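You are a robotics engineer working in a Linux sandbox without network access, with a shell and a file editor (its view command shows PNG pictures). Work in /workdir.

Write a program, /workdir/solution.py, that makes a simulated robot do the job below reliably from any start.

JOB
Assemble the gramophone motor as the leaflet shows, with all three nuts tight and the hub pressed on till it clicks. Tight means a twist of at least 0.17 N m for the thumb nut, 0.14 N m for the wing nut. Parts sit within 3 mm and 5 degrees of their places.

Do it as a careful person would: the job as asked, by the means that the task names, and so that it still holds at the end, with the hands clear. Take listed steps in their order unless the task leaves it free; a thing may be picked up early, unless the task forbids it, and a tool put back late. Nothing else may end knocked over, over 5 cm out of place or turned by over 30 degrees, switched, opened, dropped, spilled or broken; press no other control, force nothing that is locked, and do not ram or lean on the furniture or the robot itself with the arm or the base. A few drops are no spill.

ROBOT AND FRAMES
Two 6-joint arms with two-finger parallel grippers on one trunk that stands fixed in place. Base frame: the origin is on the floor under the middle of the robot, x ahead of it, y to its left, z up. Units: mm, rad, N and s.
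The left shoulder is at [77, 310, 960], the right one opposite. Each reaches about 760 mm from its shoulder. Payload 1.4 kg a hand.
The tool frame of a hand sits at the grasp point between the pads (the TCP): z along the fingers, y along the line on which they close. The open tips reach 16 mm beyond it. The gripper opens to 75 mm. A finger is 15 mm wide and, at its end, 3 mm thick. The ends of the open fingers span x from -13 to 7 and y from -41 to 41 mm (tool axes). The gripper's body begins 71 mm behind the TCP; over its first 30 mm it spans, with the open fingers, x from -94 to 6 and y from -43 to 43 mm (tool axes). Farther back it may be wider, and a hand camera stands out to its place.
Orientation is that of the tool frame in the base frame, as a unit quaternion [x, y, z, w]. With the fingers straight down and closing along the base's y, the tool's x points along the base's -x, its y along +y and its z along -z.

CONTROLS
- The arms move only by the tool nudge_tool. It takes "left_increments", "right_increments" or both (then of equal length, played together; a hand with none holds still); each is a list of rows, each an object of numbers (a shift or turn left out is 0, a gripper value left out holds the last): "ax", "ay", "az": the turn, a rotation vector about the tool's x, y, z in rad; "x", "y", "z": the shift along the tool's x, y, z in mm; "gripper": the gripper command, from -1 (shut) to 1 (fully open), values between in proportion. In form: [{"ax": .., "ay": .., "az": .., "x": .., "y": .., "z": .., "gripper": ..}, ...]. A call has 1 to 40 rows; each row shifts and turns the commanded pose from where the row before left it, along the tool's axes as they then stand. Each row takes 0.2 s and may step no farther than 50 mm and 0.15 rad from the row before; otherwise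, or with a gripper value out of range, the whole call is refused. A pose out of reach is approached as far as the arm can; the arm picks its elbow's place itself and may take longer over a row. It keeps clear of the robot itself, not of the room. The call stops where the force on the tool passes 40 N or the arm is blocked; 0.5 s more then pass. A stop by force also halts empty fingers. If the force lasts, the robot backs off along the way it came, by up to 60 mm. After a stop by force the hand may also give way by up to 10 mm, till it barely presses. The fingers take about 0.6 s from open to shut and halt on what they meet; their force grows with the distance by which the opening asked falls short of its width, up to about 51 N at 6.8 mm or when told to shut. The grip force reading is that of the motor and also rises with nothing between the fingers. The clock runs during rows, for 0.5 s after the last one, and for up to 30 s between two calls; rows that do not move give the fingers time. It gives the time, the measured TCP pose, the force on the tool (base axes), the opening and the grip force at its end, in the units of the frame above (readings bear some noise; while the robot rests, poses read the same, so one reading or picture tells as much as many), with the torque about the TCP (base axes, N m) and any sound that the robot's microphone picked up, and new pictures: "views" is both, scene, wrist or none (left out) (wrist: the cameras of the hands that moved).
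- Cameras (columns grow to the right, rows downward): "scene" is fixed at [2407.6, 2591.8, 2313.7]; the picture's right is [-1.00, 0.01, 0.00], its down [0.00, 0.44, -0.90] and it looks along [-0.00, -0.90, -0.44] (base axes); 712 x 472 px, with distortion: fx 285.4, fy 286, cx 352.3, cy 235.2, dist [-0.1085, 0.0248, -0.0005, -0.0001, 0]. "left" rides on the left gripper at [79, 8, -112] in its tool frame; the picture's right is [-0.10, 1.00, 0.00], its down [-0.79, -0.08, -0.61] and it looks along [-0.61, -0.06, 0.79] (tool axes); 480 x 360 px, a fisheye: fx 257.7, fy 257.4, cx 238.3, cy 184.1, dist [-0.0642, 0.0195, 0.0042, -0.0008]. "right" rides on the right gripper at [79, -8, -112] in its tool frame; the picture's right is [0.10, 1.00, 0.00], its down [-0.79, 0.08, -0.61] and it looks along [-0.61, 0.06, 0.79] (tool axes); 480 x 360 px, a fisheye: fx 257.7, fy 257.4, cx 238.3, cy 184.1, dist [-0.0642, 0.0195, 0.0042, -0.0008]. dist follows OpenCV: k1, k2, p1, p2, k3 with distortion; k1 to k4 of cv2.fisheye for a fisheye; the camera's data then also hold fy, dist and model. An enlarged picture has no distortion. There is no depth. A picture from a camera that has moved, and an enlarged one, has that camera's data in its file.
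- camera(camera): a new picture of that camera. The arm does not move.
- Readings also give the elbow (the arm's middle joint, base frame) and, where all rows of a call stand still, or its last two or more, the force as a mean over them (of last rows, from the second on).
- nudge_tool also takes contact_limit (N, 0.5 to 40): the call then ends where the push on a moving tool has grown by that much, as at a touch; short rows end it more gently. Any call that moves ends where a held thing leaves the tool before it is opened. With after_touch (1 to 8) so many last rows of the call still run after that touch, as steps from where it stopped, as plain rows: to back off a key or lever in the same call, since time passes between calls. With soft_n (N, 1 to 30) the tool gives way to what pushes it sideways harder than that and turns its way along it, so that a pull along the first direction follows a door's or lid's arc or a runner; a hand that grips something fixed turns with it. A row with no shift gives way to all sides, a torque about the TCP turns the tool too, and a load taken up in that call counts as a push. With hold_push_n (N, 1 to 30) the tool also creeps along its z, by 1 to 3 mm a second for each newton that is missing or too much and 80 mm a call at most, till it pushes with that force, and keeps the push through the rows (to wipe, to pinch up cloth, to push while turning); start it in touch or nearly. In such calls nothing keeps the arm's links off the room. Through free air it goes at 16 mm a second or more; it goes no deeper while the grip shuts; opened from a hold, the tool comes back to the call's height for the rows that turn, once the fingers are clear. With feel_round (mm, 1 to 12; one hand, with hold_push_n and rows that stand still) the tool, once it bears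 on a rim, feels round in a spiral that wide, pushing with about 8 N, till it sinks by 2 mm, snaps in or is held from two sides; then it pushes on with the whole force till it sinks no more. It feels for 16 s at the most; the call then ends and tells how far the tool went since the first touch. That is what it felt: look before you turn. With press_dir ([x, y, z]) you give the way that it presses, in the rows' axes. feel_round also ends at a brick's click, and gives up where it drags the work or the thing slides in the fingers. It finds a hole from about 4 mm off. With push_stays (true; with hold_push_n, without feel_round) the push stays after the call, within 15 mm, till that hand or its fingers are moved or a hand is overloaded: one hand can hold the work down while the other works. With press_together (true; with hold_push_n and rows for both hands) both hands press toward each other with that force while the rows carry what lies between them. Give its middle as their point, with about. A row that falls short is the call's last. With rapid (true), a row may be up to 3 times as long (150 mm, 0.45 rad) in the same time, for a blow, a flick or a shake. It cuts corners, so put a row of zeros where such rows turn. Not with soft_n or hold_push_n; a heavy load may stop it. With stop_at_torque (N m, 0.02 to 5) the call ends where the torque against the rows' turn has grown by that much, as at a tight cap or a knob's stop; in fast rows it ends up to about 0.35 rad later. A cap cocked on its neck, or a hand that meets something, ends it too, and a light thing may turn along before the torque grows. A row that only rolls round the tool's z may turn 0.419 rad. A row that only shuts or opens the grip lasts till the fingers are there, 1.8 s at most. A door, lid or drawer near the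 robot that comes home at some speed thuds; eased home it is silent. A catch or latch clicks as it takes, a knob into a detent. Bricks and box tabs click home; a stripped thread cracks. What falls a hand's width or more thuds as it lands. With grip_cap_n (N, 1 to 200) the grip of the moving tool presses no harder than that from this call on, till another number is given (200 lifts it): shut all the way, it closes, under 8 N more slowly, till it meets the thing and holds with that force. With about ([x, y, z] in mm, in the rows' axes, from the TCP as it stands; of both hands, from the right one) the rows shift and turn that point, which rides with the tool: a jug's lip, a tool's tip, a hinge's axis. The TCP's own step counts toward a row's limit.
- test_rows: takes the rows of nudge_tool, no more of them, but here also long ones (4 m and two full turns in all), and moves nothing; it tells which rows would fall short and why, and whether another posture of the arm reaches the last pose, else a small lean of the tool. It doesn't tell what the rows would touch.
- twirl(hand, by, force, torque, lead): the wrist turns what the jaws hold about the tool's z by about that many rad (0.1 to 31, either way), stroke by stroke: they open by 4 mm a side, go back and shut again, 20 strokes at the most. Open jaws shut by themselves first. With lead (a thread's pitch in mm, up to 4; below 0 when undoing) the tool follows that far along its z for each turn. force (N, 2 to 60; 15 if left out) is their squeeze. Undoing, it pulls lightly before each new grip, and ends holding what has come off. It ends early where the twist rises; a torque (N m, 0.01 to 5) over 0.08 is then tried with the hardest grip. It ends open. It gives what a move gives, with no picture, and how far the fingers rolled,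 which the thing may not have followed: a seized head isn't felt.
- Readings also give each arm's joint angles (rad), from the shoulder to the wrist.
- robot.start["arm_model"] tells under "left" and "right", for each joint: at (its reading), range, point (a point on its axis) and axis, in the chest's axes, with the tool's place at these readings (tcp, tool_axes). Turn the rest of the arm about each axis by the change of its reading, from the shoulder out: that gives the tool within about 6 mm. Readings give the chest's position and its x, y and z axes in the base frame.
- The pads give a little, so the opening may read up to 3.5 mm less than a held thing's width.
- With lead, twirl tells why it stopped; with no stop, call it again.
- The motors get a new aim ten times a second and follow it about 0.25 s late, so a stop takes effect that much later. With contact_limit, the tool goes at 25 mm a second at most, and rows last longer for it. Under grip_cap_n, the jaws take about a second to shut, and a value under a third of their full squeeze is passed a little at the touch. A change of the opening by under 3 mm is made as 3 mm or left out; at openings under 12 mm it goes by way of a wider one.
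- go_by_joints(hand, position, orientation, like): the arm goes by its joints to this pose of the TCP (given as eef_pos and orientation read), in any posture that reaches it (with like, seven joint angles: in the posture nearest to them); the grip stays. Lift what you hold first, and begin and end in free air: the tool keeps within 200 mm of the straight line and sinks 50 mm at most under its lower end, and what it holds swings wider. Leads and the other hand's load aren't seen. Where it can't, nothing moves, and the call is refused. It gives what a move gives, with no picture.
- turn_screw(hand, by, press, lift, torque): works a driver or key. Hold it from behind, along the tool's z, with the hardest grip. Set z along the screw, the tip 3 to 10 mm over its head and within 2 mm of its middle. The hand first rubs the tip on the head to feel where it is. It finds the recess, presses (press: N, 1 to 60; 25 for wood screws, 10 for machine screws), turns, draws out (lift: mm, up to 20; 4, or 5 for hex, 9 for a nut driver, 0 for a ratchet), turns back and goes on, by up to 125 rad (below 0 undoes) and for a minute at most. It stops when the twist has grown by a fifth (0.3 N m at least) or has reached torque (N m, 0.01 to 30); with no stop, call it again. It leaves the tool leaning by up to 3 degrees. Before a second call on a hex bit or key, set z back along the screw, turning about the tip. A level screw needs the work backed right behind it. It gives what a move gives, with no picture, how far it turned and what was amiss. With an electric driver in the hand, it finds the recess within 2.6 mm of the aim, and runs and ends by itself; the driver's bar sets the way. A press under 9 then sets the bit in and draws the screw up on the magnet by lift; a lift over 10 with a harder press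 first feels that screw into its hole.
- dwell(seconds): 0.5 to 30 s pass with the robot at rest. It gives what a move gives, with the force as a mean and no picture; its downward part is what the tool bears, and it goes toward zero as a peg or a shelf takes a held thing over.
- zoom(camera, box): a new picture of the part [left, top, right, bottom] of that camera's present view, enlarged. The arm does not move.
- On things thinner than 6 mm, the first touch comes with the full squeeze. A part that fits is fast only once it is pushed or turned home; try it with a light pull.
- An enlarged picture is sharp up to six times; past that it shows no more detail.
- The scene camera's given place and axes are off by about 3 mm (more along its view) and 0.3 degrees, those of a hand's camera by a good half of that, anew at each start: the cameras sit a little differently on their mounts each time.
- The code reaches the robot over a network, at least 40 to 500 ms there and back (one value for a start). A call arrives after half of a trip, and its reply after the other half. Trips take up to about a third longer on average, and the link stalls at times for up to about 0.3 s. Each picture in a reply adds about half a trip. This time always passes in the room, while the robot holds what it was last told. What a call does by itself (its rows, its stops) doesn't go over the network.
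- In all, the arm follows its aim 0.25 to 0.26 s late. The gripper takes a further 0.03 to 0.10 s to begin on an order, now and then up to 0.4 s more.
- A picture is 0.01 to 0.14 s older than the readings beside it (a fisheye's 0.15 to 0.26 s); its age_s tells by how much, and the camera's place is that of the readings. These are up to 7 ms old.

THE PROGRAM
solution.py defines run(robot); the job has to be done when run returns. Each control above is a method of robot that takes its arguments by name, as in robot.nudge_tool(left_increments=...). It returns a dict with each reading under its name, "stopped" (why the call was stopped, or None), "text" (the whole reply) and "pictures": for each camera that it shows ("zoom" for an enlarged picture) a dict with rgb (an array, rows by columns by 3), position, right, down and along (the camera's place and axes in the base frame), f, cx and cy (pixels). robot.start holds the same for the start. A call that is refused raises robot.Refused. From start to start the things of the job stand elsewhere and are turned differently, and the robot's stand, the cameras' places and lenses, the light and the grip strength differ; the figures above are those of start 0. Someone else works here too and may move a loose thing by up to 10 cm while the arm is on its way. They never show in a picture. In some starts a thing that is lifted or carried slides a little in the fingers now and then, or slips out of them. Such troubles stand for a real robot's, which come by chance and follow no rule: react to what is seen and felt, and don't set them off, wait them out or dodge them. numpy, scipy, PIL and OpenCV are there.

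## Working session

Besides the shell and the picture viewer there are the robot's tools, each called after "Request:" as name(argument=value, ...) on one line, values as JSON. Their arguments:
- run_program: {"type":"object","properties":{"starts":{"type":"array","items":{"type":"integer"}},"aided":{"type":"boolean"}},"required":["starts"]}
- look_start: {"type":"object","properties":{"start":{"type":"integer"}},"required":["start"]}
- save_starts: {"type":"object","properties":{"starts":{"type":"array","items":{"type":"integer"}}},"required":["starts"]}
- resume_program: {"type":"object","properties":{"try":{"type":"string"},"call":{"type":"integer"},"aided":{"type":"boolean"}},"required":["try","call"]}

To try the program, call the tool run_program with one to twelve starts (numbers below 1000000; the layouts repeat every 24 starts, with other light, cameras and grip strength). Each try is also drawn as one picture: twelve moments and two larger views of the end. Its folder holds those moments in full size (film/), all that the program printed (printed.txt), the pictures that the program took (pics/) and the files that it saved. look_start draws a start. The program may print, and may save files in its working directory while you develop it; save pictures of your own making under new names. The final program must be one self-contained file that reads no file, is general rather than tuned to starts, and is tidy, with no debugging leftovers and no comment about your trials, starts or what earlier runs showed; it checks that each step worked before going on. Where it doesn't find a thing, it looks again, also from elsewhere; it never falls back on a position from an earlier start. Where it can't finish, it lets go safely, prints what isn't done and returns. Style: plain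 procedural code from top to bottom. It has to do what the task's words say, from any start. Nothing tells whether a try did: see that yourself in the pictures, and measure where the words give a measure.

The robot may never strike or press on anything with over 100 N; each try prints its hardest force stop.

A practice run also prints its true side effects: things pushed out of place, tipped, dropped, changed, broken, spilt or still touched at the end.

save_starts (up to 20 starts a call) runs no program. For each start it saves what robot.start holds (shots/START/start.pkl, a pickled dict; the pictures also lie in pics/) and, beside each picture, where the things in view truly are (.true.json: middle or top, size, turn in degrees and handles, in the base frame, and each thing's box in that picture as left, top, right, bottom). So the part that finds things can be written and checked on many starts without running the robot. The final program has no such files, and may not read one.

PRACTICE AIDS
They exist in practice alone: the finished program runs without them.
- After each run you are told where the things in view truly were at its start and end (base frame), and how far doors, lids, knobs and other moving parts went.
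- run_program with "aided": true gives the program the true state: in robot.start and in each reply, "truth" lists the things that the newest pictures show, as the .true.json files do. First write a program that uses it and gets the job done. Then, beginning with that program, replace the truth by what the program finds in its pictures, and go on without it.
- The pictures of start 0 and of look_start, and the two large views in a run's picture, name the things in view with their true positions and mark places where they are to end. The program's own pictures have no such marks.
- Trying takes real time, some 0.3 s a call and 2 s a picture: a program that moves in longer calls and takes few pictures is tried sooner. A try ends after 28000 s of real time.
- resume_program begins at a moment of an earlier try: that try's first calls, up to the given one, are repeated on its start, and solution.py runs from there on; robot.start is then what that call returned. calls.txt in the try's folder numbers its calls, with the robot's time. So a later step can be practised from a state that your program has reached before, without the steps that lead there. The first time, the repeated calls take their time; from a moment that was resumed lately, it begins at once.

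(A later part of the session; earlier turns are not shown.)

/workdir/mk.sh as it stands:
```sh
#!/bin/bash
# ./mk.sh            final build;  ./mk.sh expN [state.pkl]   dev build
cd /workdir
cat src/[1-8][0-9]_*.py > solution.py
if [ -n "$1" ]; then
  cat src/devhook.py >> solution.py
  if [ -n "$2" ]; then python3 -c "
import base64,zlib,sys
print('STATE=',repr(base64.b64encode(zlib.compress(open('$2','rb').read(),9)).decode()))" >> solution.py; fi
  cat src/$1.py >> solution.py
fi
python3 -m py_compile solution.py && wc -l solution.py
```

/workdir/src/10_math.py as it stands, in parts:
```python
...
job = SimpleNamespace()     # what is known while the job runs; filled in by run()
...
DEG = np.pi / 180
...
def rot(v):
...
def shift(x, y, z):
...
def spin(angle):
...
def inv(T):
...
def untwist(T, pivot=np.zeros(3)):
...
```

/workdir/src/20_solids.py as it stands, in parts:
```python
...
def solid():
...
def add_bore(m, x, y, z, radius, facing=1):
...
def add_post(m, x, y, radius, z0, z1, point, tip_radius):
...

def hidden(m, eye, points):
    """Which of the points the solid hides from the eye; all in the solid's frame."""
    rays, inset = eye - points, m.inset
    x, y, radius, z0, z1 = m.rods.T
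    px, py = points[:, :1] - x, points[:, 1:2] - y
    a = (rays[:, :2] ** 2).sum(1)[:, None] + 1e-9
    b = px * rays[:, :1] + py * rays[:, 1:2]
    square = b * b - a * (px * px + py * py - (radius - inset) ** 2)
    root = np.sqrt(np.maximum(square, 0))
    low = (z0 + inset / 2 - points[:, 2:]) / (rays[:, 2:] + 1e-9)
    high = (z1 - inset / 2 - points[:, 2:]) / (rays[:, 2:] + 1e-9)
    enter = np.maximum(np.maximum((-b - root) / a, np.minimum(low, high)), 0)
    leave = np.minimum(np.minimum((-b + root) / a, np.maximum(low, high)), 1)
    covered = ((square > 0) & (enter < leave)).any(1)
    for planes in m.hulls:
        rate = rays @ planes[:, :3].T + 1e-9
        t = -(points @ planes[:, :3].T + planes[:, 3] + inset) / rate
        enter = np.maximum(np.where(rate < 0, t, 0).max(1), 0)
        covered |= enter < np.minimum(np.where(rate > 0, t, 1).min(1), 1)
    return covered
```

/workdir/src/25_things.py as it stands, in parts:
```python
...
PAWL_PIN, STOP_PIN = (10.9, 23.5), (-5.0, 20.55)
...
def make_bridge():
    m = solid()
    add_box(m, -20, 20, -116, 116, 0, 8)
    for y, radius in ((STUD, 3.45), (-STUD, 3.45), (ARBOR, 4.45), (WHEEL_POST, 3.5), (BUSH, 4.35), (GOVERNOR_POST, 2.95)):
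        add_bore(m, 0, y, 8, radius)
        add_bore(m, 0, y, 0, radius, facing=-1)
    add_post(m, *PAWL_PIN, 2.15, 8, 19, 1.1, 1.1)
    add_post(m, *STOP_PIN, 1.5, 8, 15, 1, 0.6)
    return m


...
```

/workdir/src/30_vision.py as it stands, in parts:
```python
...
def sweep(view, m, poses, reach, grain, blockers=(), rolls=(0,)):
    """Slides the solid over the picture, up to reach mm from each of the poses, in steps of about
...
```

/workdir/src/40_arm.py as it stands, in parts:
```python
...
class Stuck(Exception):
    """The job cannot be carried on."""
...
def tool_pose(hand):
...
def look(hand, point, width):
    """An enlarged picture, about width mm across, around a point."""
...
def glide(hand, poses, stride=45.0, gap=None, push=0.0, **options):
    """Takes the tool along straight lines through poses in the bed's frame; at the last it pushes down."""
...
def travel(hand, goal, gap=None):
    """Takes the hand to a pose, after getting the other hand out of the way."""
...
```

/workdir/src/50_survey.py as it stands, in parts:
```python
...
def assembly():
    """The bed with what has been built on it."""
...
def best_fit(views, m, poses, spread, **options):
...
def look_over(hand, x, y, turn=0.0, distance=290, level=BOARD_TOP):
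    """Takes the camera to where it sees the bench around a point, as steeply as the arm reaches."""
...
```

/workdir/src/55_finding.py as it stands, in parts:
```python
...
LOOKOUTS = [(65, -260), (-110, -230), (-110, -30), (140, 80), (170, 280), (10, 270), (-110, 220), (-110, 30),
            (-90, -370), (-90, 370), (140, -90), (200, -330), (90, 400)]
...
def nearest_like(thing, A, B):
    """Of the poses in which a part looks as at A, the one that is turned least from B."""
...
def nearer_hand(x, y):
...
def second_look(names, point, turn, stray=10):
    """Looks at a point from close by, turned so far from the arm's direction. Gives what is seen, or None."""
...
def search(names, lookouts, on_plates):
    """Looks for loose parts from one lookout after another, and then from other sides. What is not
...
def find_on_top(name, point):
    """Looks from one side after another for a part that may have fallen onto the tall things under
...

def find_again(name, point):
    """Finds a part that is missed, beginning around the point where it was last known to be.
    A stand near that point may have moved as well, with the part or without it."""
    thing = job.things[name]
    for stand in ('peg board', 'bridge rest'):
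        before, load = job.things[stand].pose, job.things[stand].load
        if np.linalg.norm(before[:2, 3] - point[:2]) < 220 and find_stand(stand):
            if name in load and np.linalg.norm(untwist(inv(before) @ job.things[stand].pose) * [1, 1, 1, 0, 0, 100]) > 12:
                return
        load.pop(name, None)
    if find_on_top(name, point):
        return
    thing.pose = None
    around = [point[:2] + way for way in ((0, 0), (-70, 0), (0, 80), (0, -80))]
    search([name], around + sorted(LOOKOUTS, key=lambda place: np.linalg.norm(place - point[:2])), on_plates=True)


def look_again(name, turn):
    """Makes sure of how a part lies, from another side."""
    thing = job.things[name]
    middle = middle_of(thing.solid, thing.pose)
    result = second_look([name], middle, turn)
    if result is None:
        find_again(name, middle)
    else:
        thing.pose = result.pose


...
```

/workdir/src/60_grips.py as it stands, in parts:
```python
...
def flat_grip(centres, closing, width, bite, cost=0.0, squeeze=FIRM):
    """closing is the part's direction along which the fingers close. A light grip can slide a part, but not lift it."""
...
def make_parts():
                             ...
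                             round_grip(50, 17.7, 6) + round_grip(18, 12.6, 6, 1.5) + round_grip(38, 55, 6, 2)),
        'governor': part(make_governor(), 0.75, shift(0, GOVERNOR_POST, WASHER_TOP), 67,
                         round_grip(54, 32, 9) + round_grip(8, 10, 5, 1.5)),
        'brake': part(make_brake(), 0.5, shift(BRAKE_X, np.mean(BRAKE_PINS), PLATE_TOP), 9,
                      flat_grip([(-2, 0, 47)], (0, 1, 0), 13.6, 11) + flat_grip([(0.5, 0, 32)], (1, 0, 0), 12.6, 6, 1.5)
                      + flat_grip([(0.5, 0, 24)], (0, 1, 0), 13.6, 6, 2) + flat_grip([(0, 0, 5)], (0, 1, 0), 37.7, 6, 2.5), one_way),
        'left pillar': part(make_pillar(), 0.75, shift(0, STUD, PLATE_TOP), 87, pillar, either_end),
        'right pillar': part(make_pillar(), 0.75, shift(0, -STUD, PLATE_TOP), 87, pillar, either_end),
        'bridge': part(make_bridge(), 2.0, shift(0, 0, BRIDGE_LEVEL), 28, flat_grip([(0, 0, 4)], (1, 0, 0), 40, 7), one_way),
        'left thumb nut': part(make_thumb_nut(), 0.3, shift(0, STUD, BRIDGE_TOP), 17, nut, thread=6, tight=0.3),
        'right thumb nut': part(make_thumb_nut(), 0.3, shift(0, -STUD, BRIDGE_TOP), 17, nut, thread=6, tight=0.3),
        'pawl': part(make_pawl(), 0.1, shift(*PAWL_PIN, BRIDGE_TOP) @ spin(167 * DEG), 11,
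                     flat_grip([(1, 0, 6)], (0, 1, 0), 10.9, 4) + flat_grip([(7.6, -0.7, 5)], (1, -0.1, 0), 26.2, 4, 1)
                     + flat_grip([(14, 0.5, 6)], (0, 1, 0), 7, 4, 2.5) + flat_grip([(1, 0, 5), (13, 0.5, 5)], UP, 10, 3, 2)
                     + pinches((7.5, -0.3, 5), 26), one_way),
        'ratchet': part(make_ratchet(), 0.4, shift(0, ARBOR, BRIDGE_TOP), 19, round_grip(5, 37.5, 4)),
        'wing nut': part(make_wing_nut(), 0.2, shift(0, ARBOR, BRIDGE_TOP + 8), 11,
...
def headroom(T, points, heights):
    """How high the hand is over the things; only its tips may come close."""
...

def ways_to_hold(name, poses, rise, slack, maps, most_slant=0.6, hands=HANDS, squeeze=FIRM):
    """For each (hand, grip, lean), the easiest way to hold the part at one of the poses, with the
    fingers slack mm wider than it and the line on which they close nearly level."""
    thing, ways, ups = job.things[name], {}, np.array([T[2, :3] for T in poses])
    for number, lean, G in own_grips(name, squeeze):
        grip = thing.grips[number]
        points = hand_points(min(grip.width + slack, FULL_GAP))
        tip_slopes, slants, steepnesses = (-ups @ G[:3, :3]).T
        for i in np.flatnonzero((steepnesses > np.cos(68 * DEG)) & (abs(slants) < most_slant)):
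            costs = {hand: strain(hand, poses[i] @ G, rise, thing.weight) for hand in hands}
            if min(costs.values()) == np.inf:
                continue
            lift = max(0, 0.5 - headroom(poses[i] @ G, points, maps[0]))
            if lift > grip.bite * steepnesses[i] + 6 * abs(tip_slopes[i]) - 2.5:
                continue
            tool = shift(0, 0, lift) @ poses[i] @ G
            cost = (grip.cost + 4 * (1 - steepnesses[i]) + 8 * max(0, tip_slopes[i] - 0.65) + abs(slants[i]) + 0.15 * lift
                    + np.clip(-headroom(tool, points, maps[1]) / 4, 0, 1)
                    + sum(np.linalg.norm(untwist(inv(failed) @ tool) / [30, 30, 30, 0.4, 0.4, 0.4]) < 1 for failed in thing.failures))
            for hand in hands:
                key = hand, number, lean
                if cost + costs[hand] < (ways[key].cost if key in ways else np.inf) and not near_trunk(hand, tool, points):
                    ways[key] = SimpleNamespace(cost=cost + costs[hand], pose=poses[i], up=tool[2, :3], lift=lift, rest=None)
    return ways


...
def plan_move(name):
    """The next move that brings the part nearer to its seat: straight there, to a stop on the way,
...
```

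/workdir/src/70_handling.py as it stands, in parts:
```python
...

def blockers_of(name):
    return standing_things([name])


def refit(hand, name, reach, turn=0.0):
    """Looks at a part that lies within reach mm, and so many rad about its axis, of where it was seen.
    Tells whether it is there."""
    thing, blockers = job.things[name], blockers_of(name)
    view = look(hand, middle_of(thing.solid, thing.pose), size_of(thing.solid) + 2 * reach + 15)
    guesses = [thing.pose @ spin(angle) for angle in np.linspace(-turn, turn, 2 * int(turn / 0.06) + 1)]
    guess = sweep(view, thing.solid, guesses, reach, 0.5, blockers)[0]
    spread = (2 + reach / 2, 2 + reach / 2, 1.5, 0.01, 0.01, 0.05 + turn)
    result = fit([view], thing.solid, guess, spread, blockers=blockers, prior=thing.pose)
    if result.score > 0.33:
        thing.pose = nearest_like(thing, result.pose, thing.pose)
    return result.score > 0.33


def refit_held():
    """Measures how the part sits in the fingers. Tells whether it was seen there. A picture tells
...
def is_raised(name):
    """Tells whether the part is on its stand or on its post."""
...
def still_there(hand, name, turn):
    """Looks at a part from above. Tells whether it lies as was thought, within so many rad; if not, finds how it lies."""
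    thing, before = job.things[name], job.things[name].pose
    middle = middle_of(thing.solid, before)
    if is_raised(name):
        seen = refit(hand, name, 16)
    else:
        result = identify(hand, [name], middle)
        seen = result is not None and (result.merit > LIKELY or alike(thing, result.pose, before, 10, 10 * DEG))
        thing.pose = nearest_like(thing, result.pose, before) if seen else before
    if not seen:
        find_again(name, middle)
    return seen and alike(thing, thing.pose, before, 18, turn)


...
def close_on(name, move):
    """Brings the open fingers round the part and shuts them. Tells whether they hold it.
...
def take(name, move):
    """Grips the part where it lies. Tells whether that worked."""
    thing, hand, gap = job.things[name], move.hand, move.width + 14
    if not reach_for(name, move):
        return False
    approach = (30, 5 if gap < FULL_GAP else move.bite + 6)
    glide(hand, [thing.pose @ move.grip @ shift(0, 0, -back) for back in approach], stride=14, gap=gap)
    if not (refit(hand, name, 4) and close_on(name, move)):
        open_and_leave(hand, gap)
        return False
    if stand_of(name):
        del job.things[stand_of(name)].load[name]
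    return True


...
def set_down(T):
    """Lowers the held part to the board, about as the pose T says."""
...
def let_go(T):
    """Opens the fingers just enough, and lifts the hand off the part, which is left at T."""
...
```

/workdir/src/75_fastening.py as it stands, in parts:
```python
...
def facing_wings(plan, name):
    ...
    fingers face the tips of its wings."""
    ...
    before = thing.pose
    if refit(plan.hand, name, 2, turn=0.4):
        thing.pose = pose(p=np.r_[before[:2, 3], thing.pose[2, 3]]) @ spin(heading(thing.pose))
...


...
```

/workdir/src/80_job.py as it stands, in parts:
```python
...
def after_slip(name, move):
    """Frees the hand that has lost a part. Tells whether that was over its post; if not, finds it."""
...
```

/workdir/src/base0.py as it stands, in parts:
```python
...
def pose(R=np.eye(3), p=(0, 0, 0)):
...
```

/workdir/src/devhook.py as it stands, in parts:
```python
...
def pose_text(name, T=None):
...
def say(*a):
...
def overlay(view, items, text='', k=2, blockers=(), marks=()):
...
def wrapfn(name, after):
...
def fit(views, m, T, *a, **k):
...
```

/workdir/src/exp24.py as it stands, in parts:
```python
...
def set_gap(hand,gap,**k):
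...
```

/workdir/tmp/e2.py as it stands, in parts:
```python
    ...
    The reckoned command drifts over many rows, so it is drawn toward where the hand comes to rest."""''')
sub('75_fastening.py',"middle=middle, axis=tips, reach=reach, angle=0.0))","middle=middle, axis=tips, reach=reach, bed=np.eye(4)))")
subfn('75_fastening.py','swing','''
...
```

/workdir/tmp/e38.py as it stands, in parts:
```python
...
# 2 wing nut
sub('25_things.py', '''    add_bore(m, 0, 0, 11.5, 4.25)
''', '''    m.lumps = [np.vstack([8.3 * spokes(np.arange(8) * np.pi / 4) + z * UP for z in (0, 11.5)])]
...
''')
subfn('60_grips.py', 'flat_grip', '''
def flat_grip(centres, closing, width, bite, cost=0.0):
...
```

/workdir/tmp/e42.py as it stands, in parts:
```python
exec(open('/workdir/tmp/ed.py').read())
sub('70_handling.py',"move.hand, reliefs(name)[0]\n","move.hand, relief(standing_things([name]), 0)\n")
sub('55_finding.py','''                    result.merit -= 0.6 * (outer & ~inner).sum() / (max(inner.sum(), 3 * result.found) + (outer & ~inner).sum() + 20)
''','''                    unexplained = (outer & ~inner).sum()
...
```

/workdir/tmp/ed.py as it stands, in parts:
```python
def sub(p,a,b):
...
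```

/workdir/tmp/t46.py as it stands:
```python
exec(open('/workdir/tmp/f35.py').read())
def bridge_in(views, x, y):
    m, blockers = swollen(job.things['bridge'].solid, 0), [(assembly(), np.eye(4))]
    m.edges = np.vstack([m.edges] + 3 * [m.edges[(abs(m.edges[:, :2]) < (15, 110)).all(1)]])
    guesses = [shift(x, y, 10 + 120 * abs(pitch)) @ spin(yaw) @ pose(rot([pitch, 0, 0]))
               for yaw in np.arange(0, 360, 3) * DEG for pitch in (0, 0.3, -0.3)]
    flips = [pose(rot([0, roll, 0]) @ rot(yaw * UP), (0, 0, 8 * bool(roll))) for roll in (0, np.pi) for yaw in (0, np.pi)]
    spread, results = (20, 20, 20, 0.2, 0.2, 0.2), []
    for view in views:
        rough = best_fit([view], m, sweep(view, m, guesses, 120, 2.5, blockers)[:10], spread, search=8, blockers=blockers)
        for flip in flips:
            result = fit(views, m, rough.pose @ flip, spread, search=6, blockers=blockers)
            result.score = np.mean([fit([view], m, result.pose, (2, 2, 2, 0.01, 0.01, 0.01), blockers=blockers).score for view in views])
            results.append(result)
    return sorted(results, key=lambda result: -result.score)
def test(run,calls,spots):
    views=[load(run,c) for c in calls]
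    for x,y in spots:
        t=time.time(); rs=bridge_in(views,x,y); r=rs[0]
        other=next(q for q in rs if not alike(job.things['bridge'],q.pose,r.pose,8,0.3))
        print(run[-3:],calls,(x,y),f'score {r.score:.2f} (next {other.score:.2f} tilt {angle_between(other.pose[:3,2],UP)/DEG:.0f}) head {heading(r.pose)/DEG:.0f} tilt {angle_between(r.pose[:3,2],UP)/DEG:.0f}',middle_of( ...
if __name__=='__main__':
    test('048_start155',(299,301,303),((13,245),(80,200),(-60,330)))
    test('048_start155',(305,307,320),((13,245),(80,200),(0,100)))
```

```bash
cd /workdir && cat > tmp/e1.py <<'EOF'
exec(open('/workdir/tmp/ed.py').read())
sub('25_things.py', """        add_bore(m, 0, y, 0, radius, facing=-1)
    add_post(m, *PAWL_PIN""", """    add_post(m, *PAWL_PIN""")
sub('20_solids.py', '''def hidden(m, eye, points):''', '''def with_edges(m, edges):
    return SimpleNamespace(**{**vars(m), 'edges': edges})


def hidden(m, eye, points):''')
sub('55_finding.py', '''def find_again(name, point):''', '''def bridge_in(views, x, y):
    """The best fit of the upright bridge near a place, to all the views. Its holes count fourfold."""
    m, blockers, spread, results = job.things['bridge'].solid, [(assembly(), np.eye(4))], (20, 20, 20, 0.2, 0.2, 0.2), []
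    m = with_edges(m, np.vstack([m.edges] + 3 * [m.edges[(abs(m.edges[:, :2]) < (15, 110)).all(1)]]))
    lies = [(10 + 116 * abs(pitch), pitch) for pitch in (0, 0.22, -0.22, 0.45, -0.45)] + [(100, 0)]
    guesses = [shift(x, y, level) @ spin(yaw) @ pose(rot([pitch, 0, 0]))
               for yaw in np.arange(0, 360, 4) * DEG for level, pitch in lies]
    for view in views:
        rough = best_fit([view], m, sweep(view, m, guesses, 110, 2.5, blockers)[:10], spread, search=8, blockers=blockers)
        for yaw in (0, np.pi):
            result = fit(views, m, rough.pose @ spin(yaw), spread, search=6, blockers=blockers)
            result.score = score_in(views, m, result.pose, blockers)
            results.append(result)
    return max(results, key=lambda result: result.score)


def score_in(views, m, T, blockers=()):
    return np.mean([fit([view], m, T, (2, 2, 2, 0.01, 0.01, 0.01), blockers=blockers).score for view in views])


def find_bridge(places):
    """Many edges are as straight as the bridge's, so views from three sides have to agree on it, and show its pins."""
    thing = job.things['bridge']
    pins = with_edges(thing.solid, thing.solid.edges[thing.solid.edges[:, 2] > 9])
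    for x, y in places:
        hand, views = nearer_hand(x, y), []
        for turn in (-0.6, 0, 0.6):
            look_over(hand, x, y, turn, 330)
            views.append(look(hand, (x, y, 20), 400))
        result = bridge_in(views, x, y)
        if result.score > 0.5 and np.hypot(*result.pose[:2, 3] - (x, y)) < 110 and score_in(views, pins, result.pose) > 0.12:
            thing.pose = result.pose
            return
    raise Stuck('the bridge was not found lying with its pins up')


def find_again(name, point):''')
sub('55_finding.py', '''    if find_on_top(name, point):
        return
    thing.pose = None
    around = [point[:2] + way for way in ((0, 0), (-70, 0), (0, 80), (0, -80))]
    search([name], around + sorted(LOOKOUTS, key=lambda place: np.linalg.norm(place - point[:2])), on_plates=True)
''', '''    if name != 'bridge' and find_on_top(name, point):
        return
    thing.pose = None
    places = [point[:2] + way for way in ((0, 0), (-70, 0), (0, 80), (0, -80))]
    places += sorted(LOOKOUTS, key=lambda place: np.linalg.norm(place - point[:2]))
    if name == 'bridge':
        find_bridge(places)
    else:
        search([name], places, on_plates=True)
''')
sub('55_finding.py', "    result = second_look([name], middle, turn)\n", "    result = None if name == 'bridge' else second_look([name], middle, turn)\n")
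sub('70_handling.py', '''    Tells whether it is there."""''', '''    Gives how well it shows there."""''')
sub('70_handling.py', '''    if result.score > 0.33:
        thing.pose = nearest_like(thing, result.pose, thing.pose)
    return result.score > 0.33
''', '''    if result.score > PLAIN:
        thing.pose = nearest_like(thing, result.pose, thing.pose)
    return result.score
''')
sub('70_handling.py', '''def blockers_of(name):''', '''PLAIN, DIM = 0.33, 0.12     # scores of a part that shows well, and of one in the hand's shadow


def blockers_of(name):''')
sub('70_handling.py', '''    if is_raised(name):
        seen = refit(hand, name, 16)
''', '''    if is_raised(name) or name == 'bridge':
        seen = refit(hand, name, 16) > PLAIN
''')
sub('70_handling.py', "if not (refit(hand, name, 4) and close_on(name, move)):", "if not (refit(hand, name, 4) > DIM and close_on(name, move)):")
sub('75_fastening.py', "if refit(plan.hand, name, 2, turn=0.4):", "if refit(plan.hand, name, 2, turn=0.4) > PLAIN:")
sub('60_grips.py', "28, flat_grip([(0, 0, 4)], (1, 0, 0), 40, 7), one_way),", "28,\n                       flat_grip([(0, 0, 4)], (1, 0, 0), 40, 7) + flat_grip([(0, -20, 4), (0, 20, 4)], (1, 0, 0), 40, 7, 3), one_way),")
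sub('60_grips.py', '''            cost = (grip.cost + 4 * (1 - steepnesses[i]) + 8 * max(0, tip_slopes[i] - 0.65) + abs(slants[i]) + 0.15 * lift
                    + np.clip(-headroom(tool, points, maps[1]) / 4, 0, 1)
                    + sum(np.linalg.norm(untwist(inv(failed) @ tool) / [30, 30, 30, 0.4, 0.4, 0.4]) < 1 for failed in thing.failures))
''', '''            cost = (grip.cost + 4 * (1 - steepnesses[i]) + 8 * max(0, tip_slopes[i] - 0.65) + abs(slants[i]) + 0.15 * lift
                    + risk_of(thing, tool, -headroom(tool, points, maps[1])))
''')
sub('60_grips.py', '''def ways_to_hold(''', '''def risk_of(thing, tool, room_lacking):
    """The cost of a grip that is cramped or like one that has failed. Where grips have failed, room counts for more."""
    offsets = [untwist(inv(failed) @ tool) / [30, 30, 30, 0.4, 0.4, 0.4] for failed in thing.failures]
    care = 1 + min(2, sum(np.linalg.norm(offset[:3]) < 1 for offset in offsets))
    return care * np.clip(room_lacking / 4, 0, care) + sum(np.linalg.norm(offset) < 1 for offset in offsets)


def ways_to_hold(''')
EOF
python3 tmp/e1.py; grep -n "refit(" src/[1-8]*.py
cat > src/exp26.py <<'EOF'
def _after_bridge(r, views, x, y):
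    th=job.things['bridge']; pins = with_edges(th.solid, th.solid.edges[th.solid.edges[:, 2] > 9])
    n=[overlay(v,[(th.solid,r.pose)],'bridge') for v in views]
    say(f'ov{n} BRIDGE at {x:.0f},{y:.0f} score {r.score:.2f} pins {score_in(views,pins,r.pose):.2f} nopins {score_in(views,pins,r.pose@shift(-20,50,0)):.2f}',pose_text('bridge',r.pose))
wrapfn('bridge_in',_after_bridge)
_fp=fit_part
def fit_part(name):
    if name!='bridge': return
    rng=np.random.default_rng(int(abs(job.reading['left_eef_pos'][0])*1000))
    th=job.things[name]
    for k in range(4):
        for attempt in range(5):
            move=plan_move(name)
            if move is None:
                look_again(name,0); move=plan_move(name)
            if move is None: raise Stuck('no move')
            if not take(name,move): th.failures.append(move.start@move.grip); continue
            h=move.hand; th.failures.clear()
            glide(h,[tool_pose(h),shift(0,0,45)@tool_pose(h)],stride=9)
            if move.rest is None: break
            set_down(move.goal); let_go(move.rest)
        y=(265,rng.uniform(225,250),rng.uniform(170,210),rng.uniform(0,120))[k]; z=(60,110,125,125)[k]
        goal=shift(rng.uniform(0,30),y,z)@spin(rng.normal()*0.12)@pose(rot([rng.normal()*0.04,rng.normal()*0.08,0]))
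        travel(h,goal@inv(job.held.pose)); refit_held()
        say('DROP',goal[:3,3])
        held,job.held=job.held,None; set_gap(h,50); job.held=held
        after_slip(name,move)
    plan_move(name)
    raise Stuck('dev stop')
EOF
./mk.sh exp26
```

```text
src/70_handling.py:11:def refit(hand, name, reach, turn=0.0):
src/70_handling.py:84:        seen = refit(hand, name, 16) > PLAIN
src/70_handling.py:175:    if not (refit(hand, name, 4) > DIM and close_on(name, move)):
src/75_fastening.py:49:    if refit(plan.hand, name, 2, turn=0.4) > PLAIN:
2731 solution.py
```

Request:
run_program(starts=[155,107,167,18], aided=true)

```text
start 155: the program ran to its end; ended at 366 s after 177 calls; force stops 0; side effects: none; picture: runs/049_start155/film.png
truly, at the start (base frame, mm): spring barrel middle [668.0, 274.0, 756.0], turned 92.0 degrees; second wheel middle [570.0, -170.0, 788.0], turned -90.0 degrees; turntable spindle middle [570.0, -320.0, 805.0], turned -90.0 degrees; governor middle [570.0, -250.0, 789.0], turned -90.0 degrees; speed brake middle [497.0, -310.0, 790.0], turned -90.0 degrees; pillar middle [490.0, -185.0, 791.0], turned -90.0 degrees; pillar middle [490.0, -245.0, 791.0], turned -90.0 degrees; motor bridge middle [475.0, 283.0, 771.0], turned -90.0 degrees; pawl middle [368.0, 199.0, 757.0], turned 100.0 degrees; ratchet wheel middle [549.0, 207.0, 756.0], turned 25.0 degrees; thumb nut middle [375.0, 57.0, 759.0], turned -71.0 degrees; thumb nut middle [326.0, 10.0, 759.0], turned -167.0 degrees; wing nut middle [361.0, 279.0, 760.0], turned 102.0 degrees; turntable hub middle [640.0, 350.0, 756.0], turned -4.0 degrees; bridge rest middle [475.0, 283.0, 757.0], turned -90.0 degrees; motor bed middle [465.0, 15.0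, 804.0], turned -90.0 degrees
truly, at the end (base frame, mm): spring barrel middle [668.0, 274.0, 756.0], turned 92.0 degrees; second wheel middle [570.0, -170.0, 788.0], turned -90.0 degrees; turntable spindle middle [570.0, -320.0, 805.0], turned -90.0 degrees; governor middle [570.0, -250.0, 789.0], turned -90.0 degrees; speed brake middle [497.0, -310.0, 790.0], turned -90.0 degrees; pillar middle [490.0, -185.0, 791.0], turned -90.0 degrees; pillar middle [490.0, -245.0, 791.0], turned -90.0 degrees; motor bridge middle [494.0, 28.0, 777.0], turned -89.0 degrees; pawl middle [368.0, 199.0, 757.0], turned 100.0 degrees; ratchet wheel middle [549.0, 207.0, 756.0], turned 25.0 degrees; thumb nut middle [375.0, 57.0, 759.0], turned -71.0 degrees; thumb nut middle [326.0, 10.0, 759.0], turned -167.0 degrees; wing nut middle [361.0, 281.0, 760.0], turned 102.0 degrees; turntable hub middle [640.0, 350.0, 756.0], turned -4.0 degrees; bridge rest middle [475.0, 283.0, 757.0], turned -90.0 degrees; peg board middle [530.0, -245.0, 767.0], turned -90.0 degrees
  2.5 -0.1 -0.4 -0.6] gap 74.6 
[152 t=323 r=414/251]   travel left miss [ 0.5  1.2 -0.7 -0.4 -0.2  0.5] gap 74.6 
[154 t=325 r=416/253]   travel left miss [ 0.6 -1.1  0.8 -0.1 -0.3  0.2] gap 74.6 
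[155 t=325 r=420/253] ov[66, 67, 68] BRIDGE at 29,182 score 0.67 pins 0.19 nopins 0.03 [ 30.1 183.5  22. ] head 4 tilt 4 TRUE [ 31. 182.  21.] d [ 1. -1. -1.] yaw -87.0 tilt 4
[155 t=325 r=420/253] AFTER SLIP bridge False
[155 t=325 r=421/253] PLAN bridge left cost 1.8 leans 19 15 from [ 30.07 183.48  22.05] w40 to SEAT
[156 t=333 r=425/258]   travel left miss [-0.  -0.1 -0.8 -0.   0.1 -0.2] gap 59.6 
[157 t=333 r=426/258]   ov69 refit left bridge score 0.78/350 moved [ 0.9  1.1 -0.2 -0.3 -0.1 -0.2] [ 31.  184.5  21.9] head 3 tilt 4 TRUE [ 31. 182.  21.] d [ 0. -3. -1.] yaw -87.0 tilt 4
[159 t=335 r=428/260]   ov70 refit left bridge score 0.79/445 moved [-0.9 -1.5 -0.6 -0.1 -0.2 -0.2] [ 30.  183.   21.3] head 3 tilt 4 TRUE [ 31. 182.  21.] d [ 1. -1. -0.] yaw -87.0 tilt 4
[160 t=337 r=429/261]     steer drop 0.0 miss [ 0.  -1.7  0.1  0.1 -0.2  0.1] z 28.3 slack 2.4 Fz 0.2
[161 t=338 r=429/262]     steer drop 0.0 miss [ 0.6 -0.7  0.3  0.1 -0.2  0.1] z 28.1 slack 2.1 Fz 0.0
[162 t=340 r=433/266]     steer drop 5.4 miss [-0.1  0.7  2.3 -0.   0.3 -0. ] z 26.1 slack 10.1 Fz 4.5
[163 t=341 r=439/271]   took bridge True gap 39.6 grip force 56.2
[165 t=347 r=447/280]   travel left miss [ 0.5  1.3 -4.6  0.7  0.4  0.4] gap 39.6 weight 1.0
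[166 t=347 r=448/280]   ov71 held bridge True score 0.70 moved [0.3 0.1 0.4 0.  0.  0.1] gap 39.6 [ 26.1  13.4 138.1] head 0 tilt 5 TRUE [ 27.  13. 137.] d [ 1. -0. -1.] yaw -90.0 tilt 5
[166 t=347 r=448/280] DROP [ 27.66  15.49 125.  ]
[170 t=352 r=452/285] FIND bridge [ 29.15  13.18 139.77]
[171 t=354 r=454/286]   travel left miss [ 0.3  0.3  1.2  0.  -0.   0.1] gap 74.6 
[173 t=356 r=456/288]   travel left miss [-9.1  3.4  0.9  1.5  2.2 -0. ] gap 74.6 
[175 t=359 r=458/291]   travel left miss [ 1.3 -1.7  2.6 -0.7 -1.2 -0.1] gap 74.6 
[176 t=359 r=463/291] ov[72, 73, 74] BRIDGE at 29,13 score 0.67 pins 0.21 nopins 0.07 [30.8 13.6 23. ] head 1 tilt 4 TRUE [29. 13. 25.] d [-2. -1.  2.] yaw -89.0 tilt 0
[176 t=359 r=463/291] AFTER SLIP bridge False
[176 t=359 r=463/291] PLAN bridge NONE [30.8 13.6 23. ] head 1 tilt 4 TRUE [29. 13. 25.] d [-2. -1.  2.] yaw -89.0 tilt 0
Stopped: dev stop
Not done: barrel, spindle, second wheel, governor, brake, left pillar, right pillar, bridge, left thumb nut, right thumb nut, pawl, ratchet, wing nut, hub

start 107: the program ran to its end; ended at 589 s after 260 calls; force stops 0; side effects: none; picture: runs/049_start107/film.png
truly, at the start (base frame, mm): spring barrel middle [668.0, 274.0, 756.0], turned 92.0 degrees; second wheel middle [570.0, -170.0, 788.0], turned -90.0 degrees; turntable spindle middle [570.0, -320.0, 805.0], turned -90.0 degrees; governor middle [570.0, -250.0, 789.0], turned -90.0 degrees; speed brake middle [497.0, -310.0, 790.0], turned -90.0 degrees; pillar middle [490.0, -185.0, 791.0], turned -90.0 degrees; pillar middle [490.0, -245.0, 791.0], turned -90.0 degrees; motor bridge middle [475.0, 283.0, 771.0], turned -90.0 degrees; pawl middle [368.0, 199.0, 757.0], turned 100.0 degrees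; ratchet wheel middle [549.0, 207.0, 756.0], turned 25.0 degrees; thumb nut middle [375.0, 57.0, 759.0], turned -71.0 degrees; thumb nut middle [326.0, 10.0, 759.0], turned -167.0 degrees; wing nut middle [361.0, 279.0, 760.0], turned 102.0 degrees; turntable hub middle [640.0, 350.0, 756.0], turned -4.0 degrees; bridge rest middle [475.0, 283.0, 757.0], turned -90.0 degrees; motor bed middle [465.0, 15.0, 804.0], turned -90.0 degrees
truly, at the end (base frame, mm): spring barrel middle [668.0, 274.0, 756.0], turned 92.0 degrees; second wheel middle [570.0, -170.0, 788.0], turned -90.0 degrees; turntable spindle middle [570.0, -320.0, 805.0], turned -90.0 degrees; governor middle [570.0, -250.0, 789.0], turned -90.0 degrees; speed brake middle [497.0, -310.0, 790.0], turned -90.0 degrees; pillar middle [490.0, -185.0, 791.0], turned -90.0 degrees; pillar middle [490.0, -245.0, 791.0], turned -90.0 degrees; motor bridge middle [516.0, 199.0, 760.0], turned -74.0 degrees; pawl middle [368.0, 199.0, 757.0], turned 100.0 degrees; ratchet wheel middle [555.0, 209.0, 756.0], turned 29.0 degrees; thumb nut middle [375.0, 57.0, 759.0], turned -71.0 degrees; thumb nut middle [326.0, 10.0, 759.0], turned -167.0 degrees; wing nut middle [361.0, 281.0, 760.0], turned 102.0 degrees; turntable hub middle [640.0, 350.0, 756.0], turned -4.0 degrees; bridge rest middle [471.0, 283.0, 757.0], turned -90.0 degrees; peg board middle [530.0, -245.0, 767.0], turned -90.0 degrees
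d -0 tilt 6 TRUE [ 51. 184.   8.] d [217. 207.  13.] yaw -74.0 tilt 154
[230 t=526 r=637/393]   travel right miss [ 1.8 -0.2 -2.8 -0.2 -0.2 -0.2] gap 75.1 
[232 t=529 r=639/395]   travel right miss [ 1.3  0.4  3.7  0.4 -0.2  0.2] gap 75.1 
[234 t=531 r=641/397]   travel right miss [-1.5 -0.9 -2.3 -0.   0.2  0.2] gap 75.1 
[235 t=531 r=646/398] ov[105, 106, 107] BRIDGE at 140,-90 score 0.30 pins 0.07 nopins 0.16 [160.4 -47.4  54.9] head -175 tilt 10 TRUE [ 51. 184.   8.] d [-109.  231.  -47.] yaw -74.0 tilt 154
[236 t=539 r=650/402]   travel right miss [ 2.   0.2  2.1 -0.2 -0.1 -0.3] gap 75.1 
[238 t=541 r=652/404]   travel right miss [ 0.5 -0.9 -0.5  0.1  0.1  0.3] gap 75.1 
[240 t=544 r=654/406]   travel right miss [-1.   0.4  0.6 -0.2 -0.3  0.4] gap 75.1 
[241 t=544 r=658/407] ov[108, 109, 110] BRIDGE at -110,-230 score 0.34 pins 0.08 nopins 0.04 [-165.3 -157.    34.1] head -0 tilt 3 TRUE [ 51. 184.   8.] d [216. 341. -26.] yaw -74.0 tilt 154
[242 t=551 r=662/411]   travel right miss [ 0.9 -0.1 -1.7  0.3  0.1 -0.2] gap 75.1 
[244 t=553 r=664/413]   travel right miss [-0.3 -0.8  0.4  0.2  0.1 -0.1] gap 75.1 
[246 t=556 r=667/415]   travel right miss [-0.7 -2.1 -1.  -0.   0.5 -0.1] gap 75.1 
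[247 t=556 r=672/416] ov[111, 112, 113] BRIDGE at 65,-260 score 0.28 pins 0.13 nopins 0.08 [  10.  -272.    32.1] head 0 tilt 23 TRUE [ 51. 184.   8.] d [ 41. 456. -24.] yaw -74.0 tilt 154
[248 t=564 r=676/420]   travel right miss [ 0.5  0.2 -0.9 -0.1 -0.3 -0.2] gap 75.1 
[250 t=567 r=679/422]   travel right miss [ 0.4  1.7 -1.4  0.1  0.1 -0.1] gap 75.1 
[252 t=570 r=681/425]   travel right miss [-0.1 -1.2 -0.8  0.3 -0.1  0.3] gap 75.1 
[253 t=570 r=685/426] ov[114, 115, 116] BRIDGE at 200,-330 score 0.22 pins 0.07 nopins 0.02 [ 226.3 -355.   138.5] head 64 tilt 31 TRUE [ 51. 184.   8.] d [-175.  539. -131.] yaw -74.0 tilt 154
[254 t=577 r=689/430]   travel right miss [ 0.9 -1.4  2.  -0.3  0.2 -0.1] gap 75.1 
[256 t=580 r=692/432]   travel right miss [ 0.6  1.2  1.1 -0.3 -0.3  0.4] gap 75.1 
[258 t=582 r=694/434]   travel right miss [-0.6 -0.1  0.3 -0.1  0.2  0.4] gap 75.1 
[259 t=582 r=699/435] ov[117, 118, 119] BRIDGE at -90,-370 score 0.37 pins 0.03 nopins 0.04 [-163.  -305.2   16.4] head -0 tilt 9 TRUE [ 51. 184.   8.] d [214. 489.  -8.] yaw -74.0 tilt 154
Stopped: the bridge was not found lying with its pins up
Not done: barrel, spindle, second wheel, governor, brake, left pillar, right pillar, bridge, left thumb nut, right thumb nut, pawl, ratchet, wing nut, hub

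start 167: the program ran to its end; ended at 535 s after 287 calls; force stops 0; side effects: none; picture: runs/049_start167/film.png
truly, at the start (base frame, mm): spring barrel middle [582.0, 178.0, 768.0], turned 2.0 degrees; second wheel middle [570.0, -220.0, 788.0], turned -90.0 degrees; turntable spindle middle [570.0, -370.0, 805.0], turned -90.0 degrees; governor middle [570.0, -300.0, 789.0], turned -90.0 degrees; speed brake middle [497.0, -360.0, 790.0], turned -90.0 degrees; pillar middle [490.0, -235.0, 791.0], turned -90.0 degrees; pillar middle [490.0, -295.0, 791.0], turned -90.0 degrees; motor bridge middle [475.0, 233.0, 771.0], turned -90.0 degrees; pawl middle [311.0, 0.0, 745.0], turned 76.0 degrees; ratchet wheel middle [565.0, 255.0, 756.0], turned -90.0 degrees; thumb nut middle [381.0, -217.0, 759.0], turned 80.0 degrees; thumb nut middle [376.0, 128.0, 759.0], turned -50.0 degrees; wing nut middle [344.0, -171.0, 760.0], turned 175.0 degrees; turntable hub middle [580.0, 34.0, 768.0], turned -15.0 degrees; bridge rest middle [475.0, 233.0, 757.0], turned -90.0 degrees; peg board middle [530.0, -295.0, 767.0], turned -90.0 degrees
truly, at the end (base frame, mm): spring barrel middle [583.0, 178.0, 768.0], turned 2.0 degrees; second wheel middle [570.0, -220.0, 788.0], turned -90.0 degrees; turntable spindle middle [570.0, -370.0, 805.0], turned -90.0 degrees; governor middle [570.0, -300.0, 789.0], turned -90.0 degrees; speed brake middle [497.0, -360.0, 790.0], turned -90.0 degrees; pillar middle [490.0, -235.0, 791.0], turned -90.0 degrees; pillar middle [490.0, -295.0, 791.0], turned -90.0 degrees; motor bridge middle [542.0, 67.0, 758.0], turned -84.0 degrees; pawl middle [311.0, 0.0, 745.0], turned 76.0 degrees; ratchet wheel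 middle [565.0, 255.0, 756.0], turned -90.0 degrees; thumb nut middle [381.0, -217.0, 759.0], turned 80.0 degrees; thumb nut middle [376.0, 128.0, 759.0], turned -50.0 degrees; wing nut middle [346.0, -171.0, 760.0], turned 175.0 degrees; turntable hub middle [580.0, 34.0, 768.0], turned -15.0 degrees; peg board middle [530.0, -295.0, 767.0], turned -90.0 degrees; bridge rest middle [476.0, 230.0, 757.0], turned -93.0 degrees
 tilt 8 TRUE [ 77. 102.   6.] d [ 240. -163.  -10.] yaw -84.0 tilt 166
[256 t=477 r=595/398]   travel left miss [ 1.7 -0.9 -1.   0.5  0.1 -0.2] gap 74.6 
[258 t=479 r=597/400]   travel left miss [ 0.3 -1.5  2.1  0.4 -0.3 -0.1] gap 74.6 
[260 t=481 r=598/401]   travel left miss [ 0.6 -0.4 -1.6 -0.1  0.2 -0. ] gap 74.6 
[261 t=481 r=603/402] ov[108, 109, 110] BRIDGE at 90,400 score 0.22 pins 0.06 nopins 0.05 [ -5.4 399.5  61.5] head -90 tilt 13 TRUE [ 77. 102.   6.] d [  82. -298.  -56.] yaw -84.0 tilt 166
[263 t=490 r=608/407]   travel right miss [ 0.8  1.2 -0.4  0.4  0.4 -0.2] gap 75.0 
[265 t=492 r=610/409]   travel right miss [ 0.5 -0.2  0.  -0.4  0.   0.3] gap 75.0 
[267 t=494 r=611/410]   travel right miss [-0.6  0.6  0.5 -0.1 -0.3  0.5] gap 75.0 
[268 t=494 r=616/411] ov[111, 112, 113] BRIDGE at -110,-230 score 0.41 pins 0.01 nopins 0.05 [-165.7 -268.9   23.3] head -180 tilt 7 TRUE [ 77. 102.   6.] d [243. 371. -17.] yaw -84.0 tilt 166
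[269 t=502 r=620/415]   travel right miss [ 0.2 -0.8 -1.2 -0.   0.2 -0.3] gap 75.0 
[271 t=504 r=622/417]   travel right miss [-0.4 -0.9 -0.1  0.1 -0.1 -0. ] gap 75.0 
[273 t=506 r=624/419]   travel right miss [ 0.2 -0.8 -1.9  0.1  0.2  0.3] gap 75.0 
[274 t=506 r=628/419] ov[114, 115, 116] BRIDGE at 65,-260 score 0.31 pins 0.10 nopins 0.14 [ 104.5 -227.6  127. ] head -2 tilt 42 TRUE [ 77. 102.   6.] d [ -27.  330. -121.] yaw -84.0 tilt 166
[275 t=513 r=632/423]   travel right miss [ 0.1  0.2 -0.5 -0.1 -0.1 -0.1] gap 75.0 
[277 t=516 r=634/425]   travel right miss [-1.4 -0.3 -1.4  0.4  0.   0. ] gap 75.0 
[279 t=518 r=636/427]   travel right miss [ 0.  -0.4 -1.6  0.3  0.1 -0.2] gap 75.0 
[280 t=518 r=640/428] ov[117, 118, 119] BRIDGE at 200,-330 score 0.24 pins 0.00 nopins 0.00 [ 202.4 -265.7  158.6] head -55 tilt 20 TRUE [ 77. 102.   6.] d [-125.  368. -153.] yaw -84.0 tilt 166
[281 t=525 r=644/432]   travel right miss [-1.5 -0.4  2.7 -0.4  0.   0. ] gap 75.0 
[283 t=527 r=646/434]   travel right miss [ 0.2  0.6  0.6 -0.1 -0.   0.5] gap 75.0 
[285 t=529 r=648/436]   travel right miss [-0.5 -0.2  2.1 -0.1 -0.3  0.1] gap 75.0 
[286 t=529 r=653/436] ov[120, 121, 122] BRIDGE at -90,-370 score 0.36 pins 0.05 nopins 0.04 [-164.  -292.3   28.3] head 0 tilt 6 TRUE [ 77. 102.   6.] d [241. 394. -22.] yaw -84.0 tilt 166
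Stopped: the bridge was not found lying with its pins up
Not done: barrel, spindle, second wheel, governor, brake, left pillar, right pillar, bridge, left thumb nut, right thumb nut, pawl, ratchet, wing nut, hub

start 18: the program ran to its end; ended at 591 s after 303 calls; force stops 0; side effects: none; picture: runs/049_start18/film.png
truly, at the start (base frame, mm): spring barrel middle [570.0, 251.0, 768.0], turned 135.0 degrees; second wheel middle [570.0, -120.0, 788.0], turned -90.0 degrees; turntable spindle middle [570.0, -270.0, 805.0], turned -90.0 degrees; governor middle [570.0, -200.0, 789.0], turned -90.0 degrees; speed brake middle [498.0, -260.0, 790.0], turned -90.0 degrees; pillar middle [490.0, -135.0, 791.0], turned -90.0 degrees; pillar middle [490.0, -195.0, 791.0], turned -90.0 degrees; motor bridge middle [475.0, 333.0, 771.0], turned -90.0 degrees; pawl middle [341.0, -26.0, 757.0], turned 169.0 degrees; ratchet wheel middle [623.0, 359.0, 756.0], turned -59.0 degrees; thumb nut middle [384.0, 243.0, 759.0], turned 156.0 degrees; thumb nut middle [364.0, -216.0, 759.0], turned 149.0 degrees; wing nut middle [352.0, 143.0, 760.0], turned -11.0 degrees; turntable hub middle [616.0, 149.0, 768.0], turned 69.0 degrees; motor bed middle [465.0, 65.0, 804.0], turned -90.0 degrees; repair board middle [475.0, 65.0, 746.0], turned -90.0 degrees
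truly, at the end (base frame, mm): spring barrel middle [570.0, 251.0, 768.0], turned 135.0 degrees; second wheel middle [570.0, -120.0, 788.0], turned -90.0 degrees; turntable spindle middle [570.0, -270.0, 805.0], turned -90.0 degrees; governor middle [570.0, -200.0, 789.0], turned -90.0 degrees; speed brake middle [498.0, -260.0, 790.0], turned -90.0 degrees; pillar middle [490.0, -135.0, 791.0], turned -90.0 degrees; pillar middle [490.0, -195.0, 791.0], turned -90.0 degrees; motor bridge middle [556.0, 90.0, 760.0], turned -75.0 degrees; pawl middle [341.0, -26.0, 757.0], turned 169.0 degrees; ratchet wheel middle [623.0, 359.0, 756.0], turned -59.0 degrees; thumb nut middle [384.0, 243.0, 759.0], turned 156.0 degrees; thumb nut middle [364.0, -216.0, 759.0], turned 149.0 degrees; wing nut middle [354.0, 142.0, 760.0], turned -11.0 degrees; turntable hub middle [616.0, 149.0, 768.0], turned 69.0 degrees; bridge rest middle [473.0, 333.0, 757.0], turned -90.0 degrees; peg board middle [530.0, -195.0, 767.0], turned -90.0 degrees
truly, parts that move: pizza box lid flap turns from 90 (shut) to 0 (open) degrees: 0 at the start, 0 to 0 on the way, 0 at the end
0.06 [ 101.1 -182.2  133.3] head 0 tilt 30 TRUE [91. 25.  8.] d [ -10.  207. -125.] yaw -75.0 tilt 169
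[272 t=528 r=638/425]   travel left miss [ 0.5 -1.3 -2.5  0.1  0.3 -0.5] gap 74.6 
[274 t=531 r=640/427]   travel left miss [ 0.2 -2.4  1.2  0.1 -0.  -0.3] gap 74.6 
[276 t=534 r=642/429]   travel left miss [ 0.7 -2.2  4.7 -0.  -0.4 -0.2] gap 74.6 
[277 t=534 r=647/430] ov[121, 122, 123] BRIDGE at 170,280 score 0.25 pins 0.12 nopins 0.05 [186.2 182.5  37.4] head 11 tilt 15 TRUE [91. 25.  8.] d [ -95. -158.  -29.] yaw -75.0 tilt 169
[278 t=540 r=651/434]   travel left miss [ 0.1  1.1 -0.3 -0.   0.3 -0.3] gap 74.6 
[280 t=543 r=653/436]   travel left miss [-0.   1.4 -1.5 -0.1 -0.1  0.7] gap 74.6 
[282 t=545 r=655/438]   travel left miss [-0.1  1.1  0.3 -0.1 -0.3  0.3] gap 74.6 
[283 t=545 r=660/439] ov[124, 125, 126] BRIDGE at -90,370 score 0.36 pins 0.02 nopins 0.10 [-168.5  295.1   24.4] head -180 tilt 11 TRUE [91. 25.  8.] d [ 259. -270.  -16.] yaw -75.0 tilt 169
[284 t=552 r=664/442]   travel left miss [ 2.3 -1.  -2.6  0.1  0.1 -0.4] gap 74.6 
[286 t=555 r=666/444]   travel left miss [0.1 0.1 1.6 0.2 0.  0.4] gap 74.6 
[288 t=557 r=668/446]   travel left miss [ 0.6 -2.1 -2.1 -0.   0.2 -0.4] gap 74.6 
[289 t=557 r=673/447] ov[127, 128, 129] BRIDGE at 90,400 score 0.22 pins 0.02 nopins 0.04 [137.8 462.8 135.1] head 87 tilt 55 TRUE [91. 25.  8.] d [ -47. -438. -127.] yaw -75.0 tilt 169
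[291 t=568 r=679/453]   travel right miss [ 1.1 -0.7 -1.5 -0.3 -0.2 -0.1] gap 75.0 
[293 t=570 r=681/455]   travel right miss [-0.4 -1.2  2.4  0.3  0.3 -0.2] gap 75.0 
[295 t=572 r=683/457]   travel right miss [-0.3 -0.7 -1.5 -0.1 -0.2  0.2] gap 75.0 
[296 t=572 r=687/458] ov[130, 131, 132] BRIDGE at 200,-330 score 0.21 pins 0.13 nopins 0.06 [ 142.4 -356.7   17.6] head 62 tilt 49 TRUE [91. 25.  8.] d [-51. 382. -10.] yaw -75.0 tilt 169
[297 t=579 r=691/461]   travel right miss [-0.9  0.2  0.7 -0.1  0.2  0. ] gap 75.0 
[299 t=582 r=693/464]   travel right miss [ 0.2  1.9  0.4 -0.3 -0.1  0.5] gap 75.0 
[301 t=584 r=696/466]   travel right miss [ 0.4  0.1 -1.4 -0.   0.5  0. ] gap 75.0 
[302 t=584 r=700/467] ov[133, 134, 135] BRIDGE at -90,-370 score 0.35 pins 0.03 nopins 0.04 [-165.2 -315.7   15.2] head -0 tilt 9 TRUE [91. 25.  8.] d [256. 341.  -7.] yaw -75.0 tilt 169
Stopped: the bridge was not found lying with its pins up
Not done: barrel, spindle, second wheel, governor, brake, left pillar, right pillar, bridge, left thumb nut, right thumb nut, pawl, ratchet, wing nut, hub
```

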